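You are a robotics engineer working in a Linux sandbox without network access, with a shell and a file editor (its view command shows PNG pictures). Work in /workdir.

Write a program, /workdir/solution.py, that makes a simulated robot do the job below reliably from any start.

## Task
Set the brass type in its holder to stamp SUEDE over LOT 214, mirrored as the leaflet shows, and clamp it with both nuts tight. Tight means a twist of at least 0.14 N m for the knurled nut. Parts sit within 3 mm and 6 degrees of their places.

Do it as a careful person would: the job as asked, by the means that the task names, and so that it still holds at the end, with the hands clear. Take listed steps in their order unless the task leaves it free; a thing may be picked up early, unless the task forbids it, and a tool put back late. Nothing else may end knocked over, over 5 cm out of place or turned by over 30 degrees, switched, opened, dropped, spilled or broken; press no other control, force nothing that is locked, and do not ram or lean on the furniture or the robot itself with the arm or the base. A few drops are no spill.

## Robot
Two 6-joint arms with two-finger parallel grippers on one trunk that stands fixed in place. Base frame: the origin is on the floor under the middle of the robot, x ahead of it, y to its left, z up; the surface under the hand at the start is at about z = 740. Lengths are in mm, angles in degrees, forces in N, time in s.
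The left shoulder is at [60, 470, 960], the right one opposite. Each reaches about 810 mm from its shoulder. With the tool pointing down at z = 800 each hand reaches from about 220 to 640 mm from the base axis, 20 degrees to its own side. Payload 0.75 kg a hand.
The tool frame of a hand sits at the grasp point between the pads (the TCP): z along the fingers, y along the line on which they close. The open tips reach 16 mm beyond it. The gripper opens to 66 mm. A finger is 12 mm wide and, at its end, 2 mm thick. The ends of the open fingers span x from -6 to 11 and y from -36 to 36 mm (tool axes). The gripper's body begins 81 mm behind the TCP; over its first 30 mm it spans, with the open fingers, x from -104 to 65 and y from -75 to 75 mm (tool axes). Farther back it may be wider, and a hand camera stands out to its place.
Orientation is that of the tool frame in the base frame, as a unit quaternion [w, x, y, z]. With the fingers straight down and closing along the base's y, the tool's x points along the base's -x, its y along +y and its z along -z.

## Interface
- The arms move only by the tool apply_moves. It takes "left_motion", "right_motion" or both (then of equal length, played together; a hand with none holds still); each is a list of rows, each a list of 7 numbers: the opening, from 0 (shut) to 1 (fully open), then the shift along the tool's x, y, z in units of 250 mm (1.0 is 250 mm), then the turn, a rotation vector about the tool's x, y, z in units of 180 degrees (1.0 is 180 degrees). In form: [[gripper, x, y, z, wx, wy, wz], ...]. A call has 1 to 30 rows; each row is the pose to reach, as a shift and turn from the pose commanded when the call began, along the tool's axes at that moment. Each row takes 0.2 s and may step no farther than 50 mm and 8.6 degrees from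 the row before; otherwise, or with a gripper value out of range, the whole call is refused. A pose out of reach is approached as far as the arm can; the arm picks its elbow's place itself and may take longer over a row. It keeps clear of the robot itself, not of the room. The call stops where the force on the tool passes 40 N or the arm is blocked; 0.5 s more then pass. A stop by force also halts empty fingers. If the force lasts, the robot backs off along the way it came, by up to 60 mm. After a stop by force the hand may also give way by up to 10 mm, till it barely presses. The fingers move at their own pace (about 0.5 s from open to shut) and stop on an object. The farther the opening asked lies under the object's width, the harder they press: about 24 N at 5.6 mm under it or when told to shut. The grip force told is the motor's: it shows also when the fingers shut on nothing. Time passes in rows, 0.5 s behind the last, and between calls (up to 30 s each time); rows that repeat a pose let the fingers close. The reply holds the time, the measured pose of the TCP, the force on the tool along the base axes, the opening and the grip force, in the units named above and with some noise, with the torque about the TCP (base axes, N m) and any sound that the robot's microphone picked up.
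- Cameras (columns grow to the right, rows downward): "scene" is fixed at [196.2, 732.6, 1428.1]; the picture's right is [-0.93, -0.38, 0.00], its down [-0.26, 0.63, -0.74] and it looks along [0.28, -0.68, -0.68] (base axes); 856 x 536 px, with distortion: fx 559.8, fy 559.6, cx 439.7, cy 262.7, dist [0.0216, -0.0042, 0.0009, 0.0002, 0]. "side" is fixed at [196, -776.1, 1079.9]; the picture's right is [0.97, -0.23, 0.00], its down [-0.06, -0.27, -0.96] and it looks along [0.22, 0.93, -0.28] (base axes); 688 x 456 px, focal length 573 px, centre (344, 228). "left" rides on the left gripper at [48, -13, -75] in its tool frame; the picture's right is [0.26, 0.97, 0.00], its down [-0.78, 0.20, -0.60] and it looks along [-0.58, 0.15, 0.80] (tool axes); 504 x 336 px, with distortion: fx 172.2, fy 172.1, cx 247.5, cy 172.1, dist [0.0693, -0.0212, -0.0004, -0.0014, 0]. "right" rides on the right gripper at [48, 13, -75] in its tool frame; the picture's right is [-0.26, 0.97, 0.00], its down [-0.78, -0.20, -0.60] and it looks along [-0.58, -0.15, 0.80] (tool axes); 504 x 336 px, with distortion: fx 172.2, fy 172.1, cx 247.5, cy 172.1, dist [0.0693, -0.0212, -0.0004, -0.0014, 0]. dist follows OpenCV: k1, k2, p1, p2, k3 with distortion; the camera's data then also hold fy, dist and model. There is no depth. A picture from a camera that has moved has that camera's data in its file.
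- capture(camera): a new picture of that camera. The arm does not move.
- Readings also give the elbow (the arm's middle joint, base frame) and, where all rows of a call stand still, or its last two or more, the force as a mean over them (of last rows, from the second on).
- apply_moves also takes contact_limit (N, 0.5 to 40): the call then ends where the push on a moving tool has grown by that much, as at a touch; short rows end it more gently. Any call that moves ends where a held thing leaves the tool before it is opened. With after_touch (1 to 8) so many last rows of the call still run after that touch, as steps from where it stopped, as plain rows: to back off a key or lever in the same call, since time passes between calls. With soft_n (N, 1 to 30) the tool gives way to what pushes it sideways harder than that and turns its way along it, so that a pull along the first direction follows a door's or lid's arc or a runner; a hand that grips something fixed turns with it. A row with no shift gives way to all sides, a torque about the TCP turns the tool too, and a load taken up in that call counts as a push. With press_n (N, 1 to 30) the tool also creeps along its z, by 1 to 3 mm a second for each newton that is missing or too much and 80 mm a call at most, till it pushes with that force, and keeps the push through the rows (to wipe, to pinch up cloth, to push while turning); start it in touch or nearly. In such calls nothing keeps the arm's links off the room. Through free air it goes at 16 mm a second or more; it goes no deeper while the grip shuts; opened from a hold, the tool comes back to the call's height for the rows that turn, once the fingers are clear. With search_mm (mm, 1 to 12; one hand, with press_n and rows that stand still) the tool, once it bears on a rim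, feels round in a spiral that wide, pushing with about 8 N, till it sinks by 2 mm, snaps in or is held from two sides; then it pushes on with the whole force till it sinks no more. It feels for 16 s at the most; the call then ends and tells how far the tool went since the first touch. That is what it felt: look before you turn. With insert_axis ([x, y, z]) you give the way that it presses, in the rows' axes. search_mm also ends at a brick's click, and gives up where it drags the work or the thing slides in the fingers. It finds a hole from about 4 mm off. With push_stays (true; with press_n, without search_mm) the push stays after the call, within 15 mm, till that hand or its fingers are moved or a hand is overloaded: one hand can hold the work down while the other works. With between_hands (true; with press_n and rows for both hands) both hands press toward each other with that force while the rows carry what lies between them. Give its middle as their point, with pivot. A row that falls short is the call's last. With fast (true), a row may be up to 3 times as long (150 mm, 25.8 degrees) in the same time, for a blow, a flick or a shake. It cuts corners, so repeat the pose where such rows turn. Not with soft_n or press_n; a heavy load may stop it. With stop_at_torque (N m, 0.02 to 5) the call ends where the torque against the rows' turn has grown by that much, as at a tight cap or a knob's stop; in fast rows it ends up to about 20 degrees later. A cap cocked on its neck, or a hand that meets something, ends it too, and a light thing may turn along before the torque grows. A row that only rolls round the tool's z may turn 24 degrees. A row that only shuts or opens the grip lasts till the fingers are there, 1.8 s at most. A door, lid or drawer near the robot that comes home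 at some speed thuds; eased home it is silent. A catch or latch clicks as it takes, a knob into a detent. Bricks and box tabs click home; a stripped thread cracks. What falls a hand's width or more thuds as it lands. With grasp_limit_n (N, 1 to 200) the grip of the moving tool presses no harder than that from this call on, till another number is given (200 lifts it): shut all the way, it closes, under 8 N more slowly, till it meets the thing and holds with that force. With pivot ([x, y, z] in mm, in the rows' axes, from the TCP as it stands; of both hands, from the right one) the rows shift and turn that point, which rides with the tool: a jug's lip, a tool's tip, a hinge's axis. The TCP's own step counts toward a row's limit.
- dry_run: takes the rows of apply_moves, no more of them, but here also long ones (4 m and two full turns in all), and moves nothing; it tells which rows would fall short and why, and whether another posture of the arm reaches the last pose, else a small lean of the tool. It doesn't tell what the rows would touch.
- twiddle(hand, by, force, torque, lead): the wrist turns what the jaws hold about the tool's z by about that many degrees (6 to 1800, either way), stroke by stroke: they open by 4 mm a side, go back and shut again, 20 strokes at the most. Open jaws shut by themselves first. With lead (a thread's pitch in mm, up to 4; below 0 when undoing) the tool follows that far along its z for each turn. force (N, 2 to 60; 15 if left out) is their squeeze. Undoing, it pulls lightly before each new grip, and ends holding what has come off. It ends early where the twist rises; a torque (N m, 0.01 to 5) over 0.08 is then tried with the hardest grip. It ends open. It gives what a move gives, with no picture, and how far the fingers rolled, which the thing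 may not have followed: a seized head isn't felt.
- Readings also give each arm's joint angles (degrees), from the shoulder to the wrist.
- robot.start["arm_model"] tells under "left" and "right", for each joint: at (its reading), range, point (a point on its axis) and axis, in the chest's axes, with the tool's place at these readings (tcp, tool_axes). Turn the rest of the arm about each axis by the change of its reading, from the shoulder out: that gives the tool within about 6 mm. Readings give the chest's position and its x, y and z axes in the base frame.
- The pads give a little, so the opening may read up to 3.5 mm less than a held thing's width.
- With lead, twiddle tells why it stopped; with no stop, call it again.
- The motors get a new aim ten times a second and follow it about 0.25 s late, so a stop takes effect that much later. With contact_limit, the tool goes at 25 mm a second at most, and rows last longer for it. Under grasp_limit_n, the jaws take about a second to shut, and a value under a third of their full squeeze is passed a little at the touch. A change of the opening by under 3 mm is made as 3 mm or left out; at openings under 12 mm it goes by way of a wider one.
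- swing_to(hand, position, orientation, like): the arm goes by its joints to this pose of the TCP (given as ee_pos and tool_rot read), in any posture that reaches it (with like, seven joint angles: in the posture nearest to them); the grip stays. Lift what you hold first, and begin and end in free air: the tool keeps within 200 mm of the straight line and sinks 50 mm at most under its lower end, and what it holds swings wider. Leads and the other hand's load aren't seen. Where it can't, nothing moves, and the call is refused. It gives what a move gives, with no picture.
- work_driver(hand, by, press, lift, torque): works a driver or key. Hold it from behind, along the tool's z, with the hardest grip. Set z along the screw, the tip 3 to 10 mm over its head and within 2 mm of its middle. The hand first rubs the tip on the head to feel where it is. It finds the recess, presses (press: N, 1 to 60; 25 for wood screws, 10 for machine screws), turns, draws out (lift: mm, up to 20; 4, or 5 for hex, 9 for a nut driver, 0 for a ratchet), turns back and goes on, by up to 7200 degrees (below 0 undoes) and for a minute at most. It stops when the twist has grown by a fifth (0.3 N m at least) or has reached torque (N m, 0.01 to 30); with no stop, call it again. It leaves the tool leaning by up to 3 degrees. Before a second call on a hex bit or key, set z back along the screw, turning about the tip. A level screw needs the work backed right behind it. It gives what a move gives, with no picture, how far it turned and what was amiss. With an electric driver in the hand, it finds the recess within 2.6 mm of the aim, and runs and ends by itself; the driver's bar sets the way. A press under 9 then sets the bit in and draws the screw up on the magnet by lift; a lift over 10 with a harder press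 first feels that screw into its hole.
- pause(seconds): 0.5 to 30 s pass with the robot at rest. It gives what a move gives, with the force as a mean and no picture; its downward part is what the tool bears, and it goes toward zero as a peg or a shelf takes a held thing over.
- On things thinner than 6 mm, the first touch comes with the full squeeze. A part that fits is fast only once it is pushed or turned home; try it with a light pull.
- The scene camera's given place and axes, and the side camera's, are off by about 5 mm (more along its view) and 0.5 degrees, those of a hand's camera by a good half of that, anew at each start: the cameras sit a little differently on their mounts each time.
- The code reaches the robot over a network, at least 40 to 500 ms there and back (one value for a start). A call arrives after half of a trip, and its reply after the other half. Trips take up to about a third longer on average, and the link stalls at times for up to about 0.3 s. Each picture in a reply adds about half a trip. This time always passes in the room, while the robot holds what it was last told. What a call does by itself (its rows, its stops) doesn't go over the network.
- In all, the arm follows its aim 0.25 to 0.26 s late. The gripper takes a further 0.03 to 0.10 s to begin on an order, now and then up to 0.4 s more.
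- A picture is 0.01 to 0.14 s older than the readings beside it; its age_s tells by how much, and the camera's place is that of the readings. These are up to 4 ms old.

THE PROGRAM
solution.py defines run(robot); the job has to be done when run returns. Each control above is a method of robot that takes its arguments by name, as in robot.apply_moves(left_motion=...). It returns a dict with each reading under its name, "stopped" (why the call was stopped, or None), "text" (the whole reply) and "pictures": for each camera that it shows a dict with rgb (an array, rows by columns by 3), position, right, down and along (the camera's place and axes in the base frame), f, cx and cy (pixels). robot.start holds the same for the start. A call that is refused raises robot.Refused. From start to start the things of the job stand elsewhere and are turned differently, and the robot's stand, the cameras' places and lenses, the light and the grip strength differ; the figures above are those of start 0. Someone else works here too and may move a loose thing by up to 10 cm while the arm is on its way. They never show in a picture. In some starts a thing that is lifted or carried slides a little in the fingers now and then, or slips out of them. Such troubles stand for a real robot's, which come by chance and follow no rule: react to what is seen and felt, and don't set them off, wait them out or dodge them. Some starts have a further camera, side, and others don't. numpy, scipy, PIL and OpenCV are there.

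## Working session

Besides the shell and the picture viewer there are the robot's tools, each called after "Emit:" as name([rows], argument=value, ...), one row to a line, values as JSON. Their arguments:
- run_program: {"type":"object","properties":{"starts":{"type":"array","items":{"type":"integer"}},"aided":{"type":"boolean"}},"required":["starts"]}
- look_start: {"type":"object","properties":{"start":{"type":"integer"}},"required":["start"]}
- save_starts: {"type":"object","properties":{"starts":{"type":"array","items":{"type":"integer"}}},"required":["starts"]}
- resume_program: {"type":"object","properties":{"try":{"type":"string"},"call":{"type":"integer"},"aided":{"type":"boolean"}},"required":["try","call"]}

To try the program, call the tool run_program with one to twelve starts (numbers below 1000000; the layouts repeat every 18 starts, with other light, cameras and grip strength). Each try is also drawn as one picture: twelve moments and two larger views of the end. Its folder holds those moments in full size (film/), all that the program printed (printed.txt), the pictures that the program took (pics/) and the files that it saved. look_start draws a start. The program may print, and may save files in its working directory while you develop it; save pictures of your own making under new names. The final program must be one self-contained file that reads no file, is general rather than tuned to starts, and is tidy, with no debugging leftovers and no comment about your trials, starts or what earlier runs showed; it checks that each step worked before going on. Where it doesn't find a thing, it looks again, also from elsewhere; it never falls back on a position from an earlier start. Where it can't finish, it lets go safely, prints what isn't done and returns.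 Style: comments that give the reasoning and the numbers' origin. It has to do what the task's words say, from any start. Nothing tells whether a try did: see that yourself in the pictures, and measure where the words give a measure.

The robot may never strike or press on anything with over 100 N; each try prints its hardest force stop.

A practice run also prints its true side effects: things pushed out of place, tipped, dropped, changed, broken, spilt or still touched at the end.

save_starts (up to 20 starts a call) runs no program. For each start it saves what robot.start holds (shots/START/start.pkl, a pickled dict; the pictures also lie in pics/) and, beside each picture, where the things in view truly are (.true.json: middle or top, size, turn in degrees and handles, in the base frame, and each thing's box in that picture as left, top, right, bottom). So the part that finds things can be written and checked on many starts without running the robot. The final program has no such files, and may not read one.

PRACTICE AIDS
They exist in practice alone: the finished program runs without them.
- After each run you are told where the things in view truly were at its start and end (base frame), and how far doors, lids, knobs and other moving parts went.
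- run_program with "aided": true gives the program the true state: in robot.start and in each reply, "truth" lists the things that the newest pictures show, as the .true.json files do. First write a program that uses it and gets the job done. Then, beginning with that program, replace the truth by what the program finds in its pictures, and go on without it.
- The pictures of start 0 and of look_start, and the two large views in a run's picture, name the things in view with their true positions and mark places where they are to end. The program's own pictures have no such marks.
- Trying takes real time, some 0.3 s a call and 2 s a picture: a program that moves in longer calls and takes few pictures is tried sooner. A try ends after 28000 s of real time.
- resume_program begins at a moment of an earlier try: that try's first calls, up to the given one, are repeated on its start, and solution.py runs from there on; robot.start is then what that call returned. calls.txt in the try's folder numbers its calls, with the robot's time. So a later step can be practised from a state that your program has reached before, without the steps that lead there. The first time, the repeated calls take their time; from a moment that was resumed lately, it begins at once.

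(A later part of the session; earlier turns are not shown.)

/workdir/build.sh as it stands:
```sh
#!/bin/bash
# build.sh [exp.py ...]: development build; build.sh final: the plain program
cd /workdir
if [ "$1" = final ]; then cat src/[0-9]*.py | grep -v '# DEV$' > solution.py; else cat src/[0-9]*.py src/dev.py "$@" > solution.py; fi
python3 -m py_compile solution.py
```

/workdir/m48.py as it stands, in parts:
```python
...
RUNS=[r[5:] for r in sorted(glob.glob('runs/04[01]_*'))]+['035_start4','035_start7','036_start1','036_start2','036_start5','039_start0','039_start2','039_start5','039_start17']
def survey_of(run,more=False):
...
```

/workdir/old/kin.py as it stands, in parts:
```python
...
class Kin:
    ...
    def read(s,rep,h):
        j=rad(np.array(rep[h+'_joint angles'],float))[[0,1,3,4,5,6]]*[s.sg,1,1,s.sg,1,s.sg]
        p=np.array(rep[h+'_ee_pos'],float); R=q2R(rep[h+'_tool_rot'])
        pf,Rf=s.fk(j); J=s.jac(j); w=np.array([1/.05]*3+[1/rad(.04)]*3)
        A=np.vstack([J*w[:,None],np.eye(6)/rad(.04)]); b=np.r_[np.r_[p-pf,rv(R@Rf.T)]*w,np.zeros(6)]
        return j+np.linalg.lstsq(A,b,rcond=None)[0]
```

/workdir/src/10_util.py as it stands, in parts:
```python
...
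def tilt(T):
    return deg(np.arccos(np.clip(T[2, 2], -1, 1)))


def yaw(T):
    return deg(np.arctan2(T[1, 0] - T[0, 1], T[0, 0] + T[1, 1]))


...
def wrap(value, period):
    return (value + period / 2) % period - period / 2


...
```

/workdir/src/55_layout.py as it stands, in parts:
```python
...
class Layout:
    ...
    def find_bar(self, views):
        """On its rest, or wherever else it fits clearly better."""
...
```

```bash
cd /workdir && cat m48.py && cat > m75.py <<'E'
exec(open('/workdir/m48.py').read().split("if __"+"name__")[0])
for run in RUNS+['054_start42','054_start36','052_start6','054_start53','054_start23','054_start39']:
    d,b,V,th=survey_of(run); L=b.layout
    t0=time.time(); t=L.find_bar(V); u=[u for u in th if 'bar' in u['name']]
    u=u and u[0]
    print(run, t and u and ((t.at-u['at']).round(1),round(wrap(yaw(t.T)-u['yaw'],180),1),round(tilt(t.T),1),round(t.score,2)),round(time.time()-t0,1),flush=True)
E
python3 m75.py
```

```text
exec(open('/workdir/lib.py').read())
RUNS=[r[5:] for r in sorted(glob.glob('runs/04[01]_*'))]+['035_start4','035_start7','036_start1','036_start2','036_start5','039_start0','039_start2','039_start5','039_start17']
def survey_of(run,more=False):
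    d,_=load(run,0,0); D=d['dump']
    n0=D.get('n0',20); last=d['views'][(D['n1'] if more else n0)-1]['call']
    d,V=load(run,0,last); D=d['dump']
    key='state' if 'state' in D else 'setting the type'
    b=bench_of(d,key); seen={}
    for l in d['log'][:last+1]:
        th=l[2].get('truth') or []; th=th['things'] if isinstance(th,dict) else th
        for t in th: seen[t['name'],tuple(np.round(np.array(t['centre'])/4))]=t
    th=list(seen.values())
    h=[t for t in th if 'holder' in t['name']][0]
    off=(apply(b.holder.T,[0,-3.1,0])-h['centre'])*[1,1,0]
    for t in th: t['at']=np.array(t['centre'])+off
    return d,b,V,th
if __name__=='__main__':
    for run in RUNS:
        try: d,b,V,th=survey_of(run)
        except Exception as e: print(run,'ERR',repr(e)); continue
        print(run,len(V),[(t['name'][:8],t['at'].round().tolist(),t['tilt']) for t in th if 'nut' in t['name'] or 'spacer' in t['name']], len(th))
040_start21 (array([ 0.6, -0.7,  0.3]), np.float64(0.3), np.float64(0.1), np.float64(0.42)) 5.9
040_start24 (array([ 0.4, -0.3,  0.2]), np.float64(0.2), np.float64(0.1), np.float64(0.56)) 5.9
040_start26 (array([-0.4,  0.4,  0.2]), np.float64(0.3), np.float64(0.1), np.float64(0.53)) 5.6
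040_start27 (array([-1. ,  0.2,  0.2]), np.float64(-0.2), np.float64(0.1), np.float64(0.52)) 5.6
040_start28 (array([-0.5, -0.5,  0.3]), np.float64(0.6), np.float64(0.1), np.float64(0.52)) 5.6
040_start29 (array([0.3, 0.5, 0.3]), np.float64(-0.2), np.float64(0.0), np.float64(0.55)) 5.7
041_start18 (array([-0.5, -0.6,  0.3]), np.float64(0.2), np.float64(0.0), np.float64(0.41)) 5.6
041_start30 (array([-0.5, -0. ,  0.3]), np.float64(0.4), np.float64(0.0), np.float64(0.55)) 5.7
041_start31 (array([0.1, 0.1, 0.3]), np.float64(-0.2), np.float64(0.0), np.float64(0.48)) 5.8
041_start32 (array([-0.1, -0.3,  0.2]), np.float64(0.1), np.float64(0.1), np.float64(0.49)) 5.6
041_start33 (array([-0.5,  0.3,  0.3]), np.float64(0.1), np.float64(0.0), np.float64(0.46)) 5.7
041_start34 (array([-0.8, -0.1,  0.2]), np.float64(-0.1), np.float64(0.0), np.float64(0.53)) 5.7
035_start4 (array([-0.3,  0.2,  0.3]), np.float64(0.3), np.float64(0.1), np.float64(0.47)) 5.5
035_start7 (array([0.2, 0.6, 0.2]), np.float64(-0.4), np.float64(0.0), np.float64(0.49)) 5.9
036_start1 (array([-0.1,  0.6,  0.3]), np.float64(0.4), np.float64(0.0), np.float64(0.45)) 5.4
036_start2 (array([-0.6, -0.7,  0.3]), np.float64(0.1), np.float64(0.0), np.float64(0.47)) 5.5
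036_start5 (array([0.4, 0.3, 0.3]), np.float64(-0.1), np.float64(0.1), np.float64(0.44)) 5.6
039_start0 (array([-0.5, -0.5,  0.2]), np.float64(0.1), np.float64(0.1), np.float64(0.5)) 5.7
039_start2 (array([-0.7, -0.6,  0.3]), np.float64(0.0), np.float64(0.0), np.float64(0.48)) 5.6
039_start5 (array([0.5, 0.4, 0.3]), np.float64(0.0), np.float64(0.1), np.float64(0.43)) 5.9
039_start17 (array([0.9, 0.3, 0.3]), np.float64(-0.2), np.float64(0.0), np.float64(0.42)) 5.8
054_start42 (array([ 0.4, -0.4,  0.3]), np.float64(0.0), np.float64(0.0), np.float64(0.45)) 5.6
054_start36 (array([-0.5, -0.5,  0.2]), np.float64(0.2), np.float64(0.1), np.float64(0.47)) 5.6
052_start6 (array([ 0.4, -0.2,  0.3]), np.float64(0.1), np.float64(0.1), np.float64(0.47)) 5.8
054_start53 (array([0.8, 0.4, 0.3]), np.float64(-0.2), np.float64(0.1), np.float64(0.43)) 5.7
054_start23 (array([0.2, 0.3, 0.3]), np.float64(0.1), np.float64(0.0), np.float64(0.54)) 5.7
054_start39 (array([ 0.4, -0.7,  0.3]), np.float64(0.2), np.float64(0.0), np.float64(0.55)) 5.6
```

```bash
cd /workdir && ./build.sh && cp -r src old/src_ctx12
```

```text
(no output)
```

Emit:
run_program(starts=[55,56,62,64,67], aided=true)

```text
start 55: the program ran to its end; ended at 2417 s after 1207 calls; force stops 0; side effects: none; picture: runs/055_start55/film.png
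truly, at the start (base frame, mm): type holder middle [413.0, 146.0, 759.0], turned 159.0 degrees; brass type middle [568.0, -106.0, 753.0], turned -123.0 degrees; brass type middle [350.0, 294.0, 753.0], turned -82.0 degrees; brass type middle [375.0, -48.0, 753.0], turned 168.0 degrees; brass type middle [445.0, 261.0, 753.0], turned 60.0 degrees; brass type middle [467.0, -14.0, 763.0], turned 96.0 degrees; brass type middle [418.0, -17.0, 763.0], turned 76.0 degrees; brass type middle [662.0, 388.0, 753.0], turned -100.0 degrees; brass type middle [549.0, 19.0, 748.0], turned 2.0 degrees; spacer block middle [581.0, 354.0, 750.0], turned -103.0 degrees; brass type middle [417.0, 539.0, 748.0], turned 150.0 degrees; brass type middle [568.0, -32.0, 753.0], turned -7.0 degrees; brass type middle [553.0, 307.0, 753.0], turned -31.0 degrees; clamp bar middle [576.0, 160.0, 758.0], turned -84.0 degrees; knurled nut middle [367.0, 413.0, 744.0], turned -78.0 degrees; knurled nut middle [351.0, -139.0, 744.0], turned 171.0 degrees
truly, at the end (base frame, mm): type holder middle [413.0, 146.0, 759.0], turned 159.0 degrees; brass type middle [366.0, 139.0, 769.0], turned 159.0 degrees; brass type middle [386.0, 132.0, 769.0], turned 159.0 degrees; brass type middle [443.0, 110.0, 769.0], turned 159.0 degrees; brass type middle [424.0, 117.0, 769.0], turned 159.0 degrees; brass type middle [405.0, 125.0, 769.0], turned 159.0 degrees; brass type middle [378.0, 177.0, 769.0], turned 159.0 degrees; brass type middle [394.0, 171.0, 769.0], turned 159.0 degrees; brass type middle [409.0, 165.0, 769.0], turned 159.0 degrees; spacer block middle [421.0, 161.0, 766.0], turned 159.0 degrees; brass type middle [433.0, 156.0, 769.0], turned 159.0 degrees; brass type middle [445.0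, 151.0, 769.0], turned 159.0 degrees; brass type middle [459.0, 146.0, 769.0], turned 159.0 degrees; clamp bar middle [412.0, 142.0, 767.0], turned -21.0 degrees; knurled nut middle [336.0, 172.0, 774.0], turned 61.0 degrees; knurled nut middle [489.0, 114.0, 774.0], turned -128.0 degrees

start 56: the program ran to its end; ended at 1839 s after 895 calls; force stops 1, the hardest at 40 N; side effects: none; picture: runs/055_start56/film.png
truly, at the start (base frame, mm): type holder middle [416.0, 56.0, 759.0], turned -87.0 degrees; brass type middle [317.0, 94.0, 753.0], turned 88.0 degrees; brass type middle [326.0, 284.0, 753.0], turned -43.0 degrees; brass type middle [573.0, -205.0, 750.0], turned -70.0 degrees; brass type middle [550.0, 296.0, 753.0], turned -49.0 degrees; brass type middle [332.0, -24.0, 753.0], turned -29.0 degrees; brass type middle [324.0, -153.0, 753.0], turned -93.0 degrees; brass type middle [549.0, 416.0, 753.0], turned -75.0 degrees; brass type middle [374.0, -101.0, 753.0], turned -100.0 degrees; spacer block middle [632.0, 249.0, 750.0], turned -25.0 degrees; brass type middle [308.0, 378.0, 753.0], turned -71.0 degrees; brass type middle [352.0, -293.0, 753.0], turned -128.0 degrees; brass type middle [545.0, -105.0, 763.0], turned 114.0 degrees; clamp bar middle [534.0, 104.0, 758.0], turned -83.0 degrees; knurled nut middle [293.0, 147.0, 744.0], turned -79.0 degrees; knurled nut middle [313.0, 36.0, 744.0], turned 11.0 degrees
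truly, at the end (base frame, mm): type holder middle [416.0, 55.0, 759.0], turned -87.0 degrees; brass type middle [441.0, 14.0, 769.0], turned -87.0 degrees; brass type middle [440.0, 35.0, 769.0], turned -87.0 degrees; brass type middle [437.0, 97.0, 769.0], turned -87.0 degrees; brass type middle [438.0, 76.0, 769.0], turned -87.0 degrees; brass type middle [439.0, 55.0, 769.0], turned -87.0 degrees; brass type middle [402.0, 10.0, 769.0], turned -87.0 degrees; brass type middle [401.0, 27.0, 769.0], turned 93.0 degrees; brass type middle [400.0, 44.0, 769.0], turned -87.0 degrees; spacer block middle [400.0, 56.0, 766.0], turned 93.0 degrees; brass type middle [399.0, 68.0, 769.0], turned -87.0 degrees; brass type middle [399.0, 82.0, 769.0], turned 93.0 degrees; brass type middle [398.0, 96.0, 769.0], turned -87.0 degrees; clamp bar middle [420.0, 55.0, 767.0], turned -87.0 degrees; knurled nut middle [415.0, 137.0, 774.0], turned 144.0 degrees; knurled nut middle [423.0, -27.0, 774.0], turned -14.0 degrees

start 62: the program ran to its end; ended at 1699 s after 847 calls; force stops 0; side effects: none; picture: runs/055_start62/film.png
truly, at the start (base frame, mm): type holder middle [390.0, 48.0, 759.0], turned 1.0 degrees; brass type middle [616.0, -196.0, 753.0], turned 2.0 degrees; brass type middle [317.0, 451.0, 753.0], turned 171.0 degrees; brass type middle [295.0, 164.0, 753.0], turned 12.0 degrees; brass type middle [546.0, 303.0, 753.0], turned 44.0 degrees; brass type middle [306.0, 319.0, 753.0], turned -174.0 degrees; brass type middle [379.0, -230.0, 763.0], turned 109.0 degrees; brass type middle [444.0, 430.0, 753.0], turned -161.0 degrees; brass type middle [385.0, -75.0, 763.0], turned -135.0 degrees; spacer block middle [357.0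, 227.0, 744.0], turned 143.0 degrees; brass type middle [306.0, 209.0, 753.0], turned 140.0 degrees; brass type middle [471.0, -43.0, 753.0], turned 126.0 degrees; brass type middle [466.0, -122.0, 753.0], turned 93.0 degrees; clamp bar middle [541.0, 89.0, 758.0], turned -95.0 degrees; knurled nut middle [351.0, 124.0, 744.0], turned 165.0 degrees; knurled nut middle [560.0, -224.0, 744.0], turned 68.0 degrees
truly, at the end (base frame, mm): type holder middle [391.0, 47.0, 759.0], turned 1.0 degrees; brass type middle [432.0, 70.0, 769.0], turned 1.0 degrees; brass type middle [412.0, 69.0, 769.0], turned 1.0 degrees; brass type middle [349.0, 69.0, 769.0], turned 1.0 degrees; brass type middle [371.0, 69.0, 769.0], turned 1.0 degrees; brass type middle [391.0, 69.0, 769.0], turned 1.0 degrees; brass type middle [435.0, 31.0, 769.0], turned 1.0 degrees; brass type middle [419.0, 31.0, 769.0], turned -179.0 degrees; brass type middle [402.0, 31.0, 769.0], turned 1.0 degrees; spacer block middle [389.0, 30.0, 766.0], turned 1.0 degrees; brass type middle [377.0, 30.0, 769.0], turned 1.0 degrees; brass type middle [363.0, 30.0, 769.0], turned 1.0 degrees; brass type middle [349.0, 30.0, 769.0], turned 1.0 degrees; clamp bar middle [392.0, 50.0, 767.0], turned -179.0 degrees; knurled nut middle [309.0, 49.0, 774.0], turned 102.0 degrees; knurled nut middle [473.0, 51.0, 774.0], turned 163.0 degrees

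start 64: the program ran to its end; ended at 3093 s after 1583 calls; force stops 0; side effects: none; picture: runs/055_start64/film.png
truly, at the start (base frame, mm): type holder middle [437.0, 184.0, 759.0], turned -174.0 degrees; brass type middle [618.0, -171.0, 753.0], turned 45.0 degrees; brass type middle [350.0, 423.0, 753.0], turned 108.0 degrees; brass type middle [502.0, 55.0, 753.0], turned 83.0 degrees; brass type middle [577.0, 331.0, 753.0], turned -161.0 degrees; brass type middle [408.0, 37.0, 753.0], turned 0.0 degrees; brass type middle [572.0, -89.0, 753.0], turned 65.0 degrees; brass type middle [566.0, 255.0, 753.0], turned -82.0 degrees; brass type middle [481.0, -188.0, 763.0], turned 148.0 degrees; spacer block middle [394.0, 84.0, 750.0], turned -41.0 degrees; brass type middle [379.0, 332.0, 753.0], turned -5.0 degrees; brass type middle [617.0, -42.0, 753.0], turned -77.0 degrees; brass type middle [459.0, -2.0, 748.0], turned 101.0 degrees; clamp bar middle [593.0, 123.0, 758.0], turned -100.0 degrees; knurled nut middle [624.0, 403.0, 744.0], turned 143.0 degrees; knurled nut middle [359.0, -5.0, 744.0], turned -1.0 degrees
truly, at the end (base frame, mm): type holder middle [438.0, 184.0, 759.0], turned -174.0 degrees; brass type middle [398.0, 157.0, 769.0], turned -174.0 degrees; brass type middle [419.0, 159.0, 769.0], turned -174.0 degrees; brass type middle [481.0, 165.0, 769.0], turned -174.0 degrees; brass type middle [460.0, 163.0, 769.0], turned -174.0 degrees; brass type middle [439.0, 161.0, 769.0], turned -174.0 degrees; brass type middle [392.0, 196.0, 769.0], turned -174.0 degrees; brass type middle [409.0, 198.0, 769.0], turned 6.0 degrees; brass type middle [425.0, 199.0, 769.0], turned -174.0 degrees; spacer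 block middle [438.0, 200.0, 766.0], turned -174.0 degrees; brass type middle [450.0, 202.0, 769.0], turned -174.0 degrees; brass type middle [464.0, 203.0, 769.0], turned -174.0 degrees; brass type middle [478.0, 204.0, 769.0], turned -174.0 degrees; clamp bar middle [438.0, 181.0, 767.0], turned 5.0 degrees; knurled nut middle [356.0, 173.0, 774.0], turned -29.0 degrees; knurled nut middle [519.0, 188.0, 774.0], turned 179.0 degrees

start 67: the program ran to its end; ended at 1638 s after 806 calls; force stops 0; side effects: none; picture: runs/055_start67/film.png
truly, at the start (base frame, mm): type holder middle [422.0, 130.0, 759.0], turned -76.0 degrees; brass type middle [371.0, -57.0, 763.0], turned -46.0 degrees; brass type middle [523.0, 454.0, 753.0], turned 19.0 degrees; brass type middle [578.0, -171.0, 753.0], turned -32.0 degrees; brass type middle [505.0, 326.0, 753.0], turned -111.0 degrees; brass type middle [552.0, 405.0, 753.0], turned -11.0 degrees; brass type middle [541.0, -108.0, 753.0], turned -167.0 degrees; brass type middle [554.0, 315.0, 753.0], turned -153.0 degrees; brass type middle [522.0, 11.0, 753.0], turned 4.0 degrees; spacer block middle [336.0, 312.0, 750.0], turned 8.0 degrees; brass type middle [307.0, 154.0, 753.0], turned -144.0 degrees; brass type middle [322.0, -112.0, 753.0], turned -122.0 degrees; brass type middle [536.0, -42.0, 753.0], turned -155.0 degrees; clamp bar middle [545.0, 147.0, 758.0], turned -84.0 degrees; knurled nut middle [432.0, 488.0, 744.0], turned 148.0 degrees; knurled nut middle [489.0, -234.0, 744.0], turned -76.0 degrees
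truly, at the end (base frame, mm): type holder middle [422.0, 129.0, 759.0], turned -76.0 degrees; brass type middle [454.0, 94.0, 769.0], turned -76.0 degrees; brass type middle [449.0, 114.0, 769.0], turned -76.0 degrees; brass type middle [434.0, 175.0, 769.0], turned -76.0 degrees; brass type middle [439.0, 154.0, 769.0], turned -76.0 degrees; brass type middle [444.0, 134.0, 769.0], turned -76.0 degrees; brass type middle [416.0, 83.0, 769.0], turned -76.0 degrees; brass type middle [412.0, 99.0, 769.0], turned -76.0 degrees; brass type middle [409.0, 115.0, 769.0], turned -76.0 degrees; spacer block middle [405.0, 128.0, 766.0], turned 104.0 degrees; brass type middle [402.0, 139.0, 769.0], turned -76.0 degrees; brass type middle [399.0, 153.0, 769.0], turned -76.0 degrees; brass type middle [396.0, 166.0, 769.0], turned -76.0 degrees; clamp bar middle [425.0, 130.0, 767.0], turned 103.0 degrees; knurled nut middle [405.0, 210.0, 774.0], turned 116.0 degrees; knurled nut middle [444.0, 50.0, 774.0], turned 82.0 degrees
```

```bash
cd /workdir; for s in 55 56 62 64 67; do echo "== $s"; cat runs/055_start$s/printed.txt; grep -E "TROUBLE|STEP|END|Traceback" runs/055_start$s/say.txt | cut -c1-170; done
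```

```text
== 55
[0 0s] STEP finding the parts
[148 363s] STEP setting the type
[327 730s] TROUBLE the type is not where it was expected
[485 1061s] STEP laying on the bar
[516 1122s] STEP tightening the first nut
[660 1311s] STEP tightening the second nut
[753 1524s] TROUBLE the nut is not where it was expected
[913 1881s] TROUBLE no nut was found
[1006 2084s] TROUBLE no nut was found
[1207 2417s] END cpu 113 MB 600
== 56
[0 0s] STEP finding the parts
[73 181s] STEP setting the type
[367 811s] TROUBLE the left arm was stopped: stopped in row 8 (left hand): the held thing left the tool; the commanded pose is now the measured one
[439 963s] STEP laying on the bar
[471 1030s] STEP tightening the first nut
[493 1088s] TROUBLE the right arm was stopped: stopped in row 4 (right hand): the held thing left the tool; the commanded pose is now the measured one
[573 1274s] TROUBLE the right arm was stopped: stopped in row 4 (right hand): the force on the tool passed its limit at 40 N (the readings are from after the stop); the c
[784 1625s] STEP tightening the second nut
[875 1799s] TROUBLE the left arm was stopped: stopped in row 1 (left hand): the held thing left the tool; the commanded pose is now the measured one
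[895 1839s] END cpu 75 MB 561
== 62
[0 0s] STEP finding the parts
[67 168s] STEP setting the type
[393 894s] STEP laying on the bar
[434 1015s] STEP tightening the first nut
[656 1402s] STEP tightening the second nut
[847 1699s] END cpu 53 MB 563
== 64
[0 0s] STEP finding the parts
[83 180s] STEP setting the type
[167 353s] TROUBLE the left arm was stopped: stopped in row 1 (left hand): the held thing left the tool; the commanded pose is now the measured one
[199 420s] TROUBLE the type is not where it was expected
[255 546s] TROUBLE the L is not where it was expected
[326 700s] TROUBLE the O is not where it was expected
[366 777s] TROUBLE the left arm does not get to its place
[394 838s] TROUBLE the left arm does not get to its place
[417 883s] TROUBLE the left arm was stopped: stopped in row 6 (left hand): the held thing left the tool; the commanded pose is now the measured one
[442 936s] TROUBLE the left arm does not get to its place
[472 1006s] TROUBLE the left arm does not get to its place
[546 1145s] TROUBLE the left arm was stopped: stopped in row 9 (left hand): the held thing left the tool; the commanded pose is now the measured one
[725 1491s] TROUBLE the L is not where it was expected
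[782 1619s] TROUBLE the spacer is not where it was expected
[861 1804s] TROUBLE the T is not where it was expected
[916 1946s] TROUBLE the O is not where it was expected
[1000 2106s] TROUBLE the O is not where it was expected
[1214 2539s] STEP laying on the bar
[1249 2622s] STEP tightening the first nut
[1406 2855s] STEP tightening the second nut
[1583 3093s] END cpu 154 MB 598
== 67
[0 0s] STEP finding the parts
[142 337s] STEP setting the type
[437 941s] STEP laying on the bar
[470 1007s] STEP tightening the first nut
[622 1266s] STEP tightening the second nut
[678 1397s] TROUBLE the left arm was stopped: stopped in row 4 (left hand): the held thing left the tool; the commanded pose is now the measured one
[806 1638s] END cpu 73 MB 529
```

```bash
cd /workdir && cat summ.py m60.py tr.py; python3 m60.py 55 | cut -c1-200
```

```text
import sys,re,glob,os
import numpy as np
def summ(d):
    L=open(d+'/say.txt').read().splitlines() if os.path.exists(d+'/say.txt') else []
    pr=open(d+'/printed.txt').read().strip()
    print('==',os.path.basename(d),L[-1].split(']')[0]+']' if L else '',pr[:300])
    step=''
    for i,l in enumerate(L):
        if 'STEP' in l or 'PIECE' in l: step=l.split('] ')[1]
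        if 'TROUBLE' in l: print('  ',step[5:22],'|',l[:170])
        if 'Traceback' in l: print('\n'.join(L[i:][-7:]))
        if '  bar [' in l and len([x for x in L[:i] if '  bar [' in x]): print('  ',l[:110])
        if 'force stop' in l: print('  ',step[5:22],'|',l)
        m=re.search(r'load (\S+) \[ *(\S+) +(\S+) +(\S+) *\]',l)
        if m and abs(float(m.group(4)))>1.1: print('  ',re.sub(' +',' ',l)[:130])
        if 'twists [' in l: print('  ',re.sub(' +',' ',l)[-70:])
    def col(key,pat):
        return [float(m.group(1)) for l in L if key in l for m in [re.search(pat,l)] if m]
    f=lambda v:f'{min(v):.2f}' if v else '-'
    print('   min scores: load',f(col('  load ',r'\] ([\d.]+) gap')),'holder',f(col('  holder ',r' ([-\d.]+) \[(?:True|False)')),
          'nut',f(col('  nut [',r'\] ([-\d.]+)(?: true|\s*$)')),'| spots',sum('  spot ' in l for l in L),'grasps',sum('  grasp ' in l for l in L),'overs',sum('  over ' in l for l in L),'strokes',sum('  stroke ' in l for l in L))
for a in sys.argv[1:]:
    for d in sorted(glob.glob(f'runs/{a}*'),key=lambda s:int(s.split('start')[1])): summ(d)
exec(open('/workdir/lib.py').read())
import os,re
def things(rep):
    th=rep.get('truth') or []
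    return th['things'] if isinstance(th,dict) else th
for f in sorted(glob.glob('runs/0[3-9]*/log.pkl')):
    if int(f[5:8])<int(sys.argv[1]): continue
    try: d=pickle.load(open(f,'rb'))
    except Exception: continue
    for i,(n,kw,rep) in enumerate(d['log']):
        if 'left the tool' in (rep.get('stopped') or ''):
            h='left' if 'left_motion' in kw else 'right'
            j=i-1
            while d['log'][j][0]=='capture': j-=1
            p0=np.array(d['log'][j][2][h+'_ee_pos']); p1=np.array(rep[h+'_ee_pos'])
            A,B=things(d['log'][i-1][2]),things(d['log'][min(i+2,len(d['log'])-1)][2])
            w,x,y,z=rep[h+'_tool_rot']; R=Rotation.from_quat([x,y,z,w]).as_matrix()
            mv=[(t['name'],t['centre'],t['tilt']) for t in B if all(norm(np.array(t['centre'])-u['centre'])>2 for u in A) and 'centre' in t]
            print(f[5:-8],i,re.search(r'row \d+',rep['stopped']).group(),'of',len(kw[h+'_motion']),p0,p1,'tz',R[:,2],'tx',R[:,0],'grip',d['log'][j][2][h+'_grip_force'],mv[:2], 'thud' in rep['text'])
# tr.py run a b: true things that moved between captures
import pickle,sys,numpy as np
d=pickle.load(open(f'runs/{sys.argv[1]}/log.pkl','rb')); a,b=int(sys.argv[2]),int(sys.argv[3]); seen=set()
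for i,(n,kw,rep) in enumerate(d['log']):
    th=rep.get('truth') or []; th=th['things'] if isinstance(th,dict) else th
    if n in('capture','start'):
        for t in th:
            k=(t['name'],*t['centre'],t['yaw'],t['tilt'])
            if k not in seen and a<=i<=b: print(i,*k)
            seen.add(k)
055_start56 367 row 8 of 8 [348.2 -18.6 767.6] [377.1 -30.2 823.5] tz [-0.08 -0.14 -0.99] tx [-0.47 -0.87  0.16] grip 32.7 [('brass type', [326.0, -44.0, 748.0], 90)] False
055_start56 493 row 4 of 8 [418.9 -18.5 802.4] [418.  -18.4 801.4] tz [ 0.19  0.09 -0.98] tx [0.83 0.52 0.21] grip 33.3 [('knurled nut', [423.0, -26.0, 780.0], 0)] False
055_start56 875 row 1 of 1 [421.9 146.3 786.2] [424.  148.4 786.9] tz [-0.   -0.01 -1.  ] tx [ 0.67  0.75 -0.01] grip 33.0 [] False
055_start64 167 row 1 of 11 [573.1 330.3 822. ] [573.4 330.2 823.3] tz [-0.   -0.04 -1.  ] tx [ 0.95  0.33 -0.01] grip 0.1 [('brass type', [545.0, 276.0, 750.0], 99)] False
055_start64 417 row 6 of 6 [482.7 111.3 767.3] [482.7 110.6 815.8] tz [-0.01 -0.03 -1.  ] tx [ 0.43 -0.9   0.02] grip 24.0 [('brass type', [489.0, 105.0, 753.0], 0)] False
055_start64 546 row 9 of 9 [393.6  30.5 766.9] [427.9  31.6 812.2] tz [-0.03 -0.03 -1.  ] tx [-0.49 -0.87  0.04] grip 23.8 [('brass type', [399.0, 29.0, 753.0], 0)] False
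055_start67 678 row 4 of 22 [502.1 499.7 811.1] [501.5 455.2 811.3] tz [-0.02  0.03 -1.  ] tx [0.29 0.96 0.02] grip 21.0 [('knurled nut', [502.0, 503.0, 750.0], 90)] False
```

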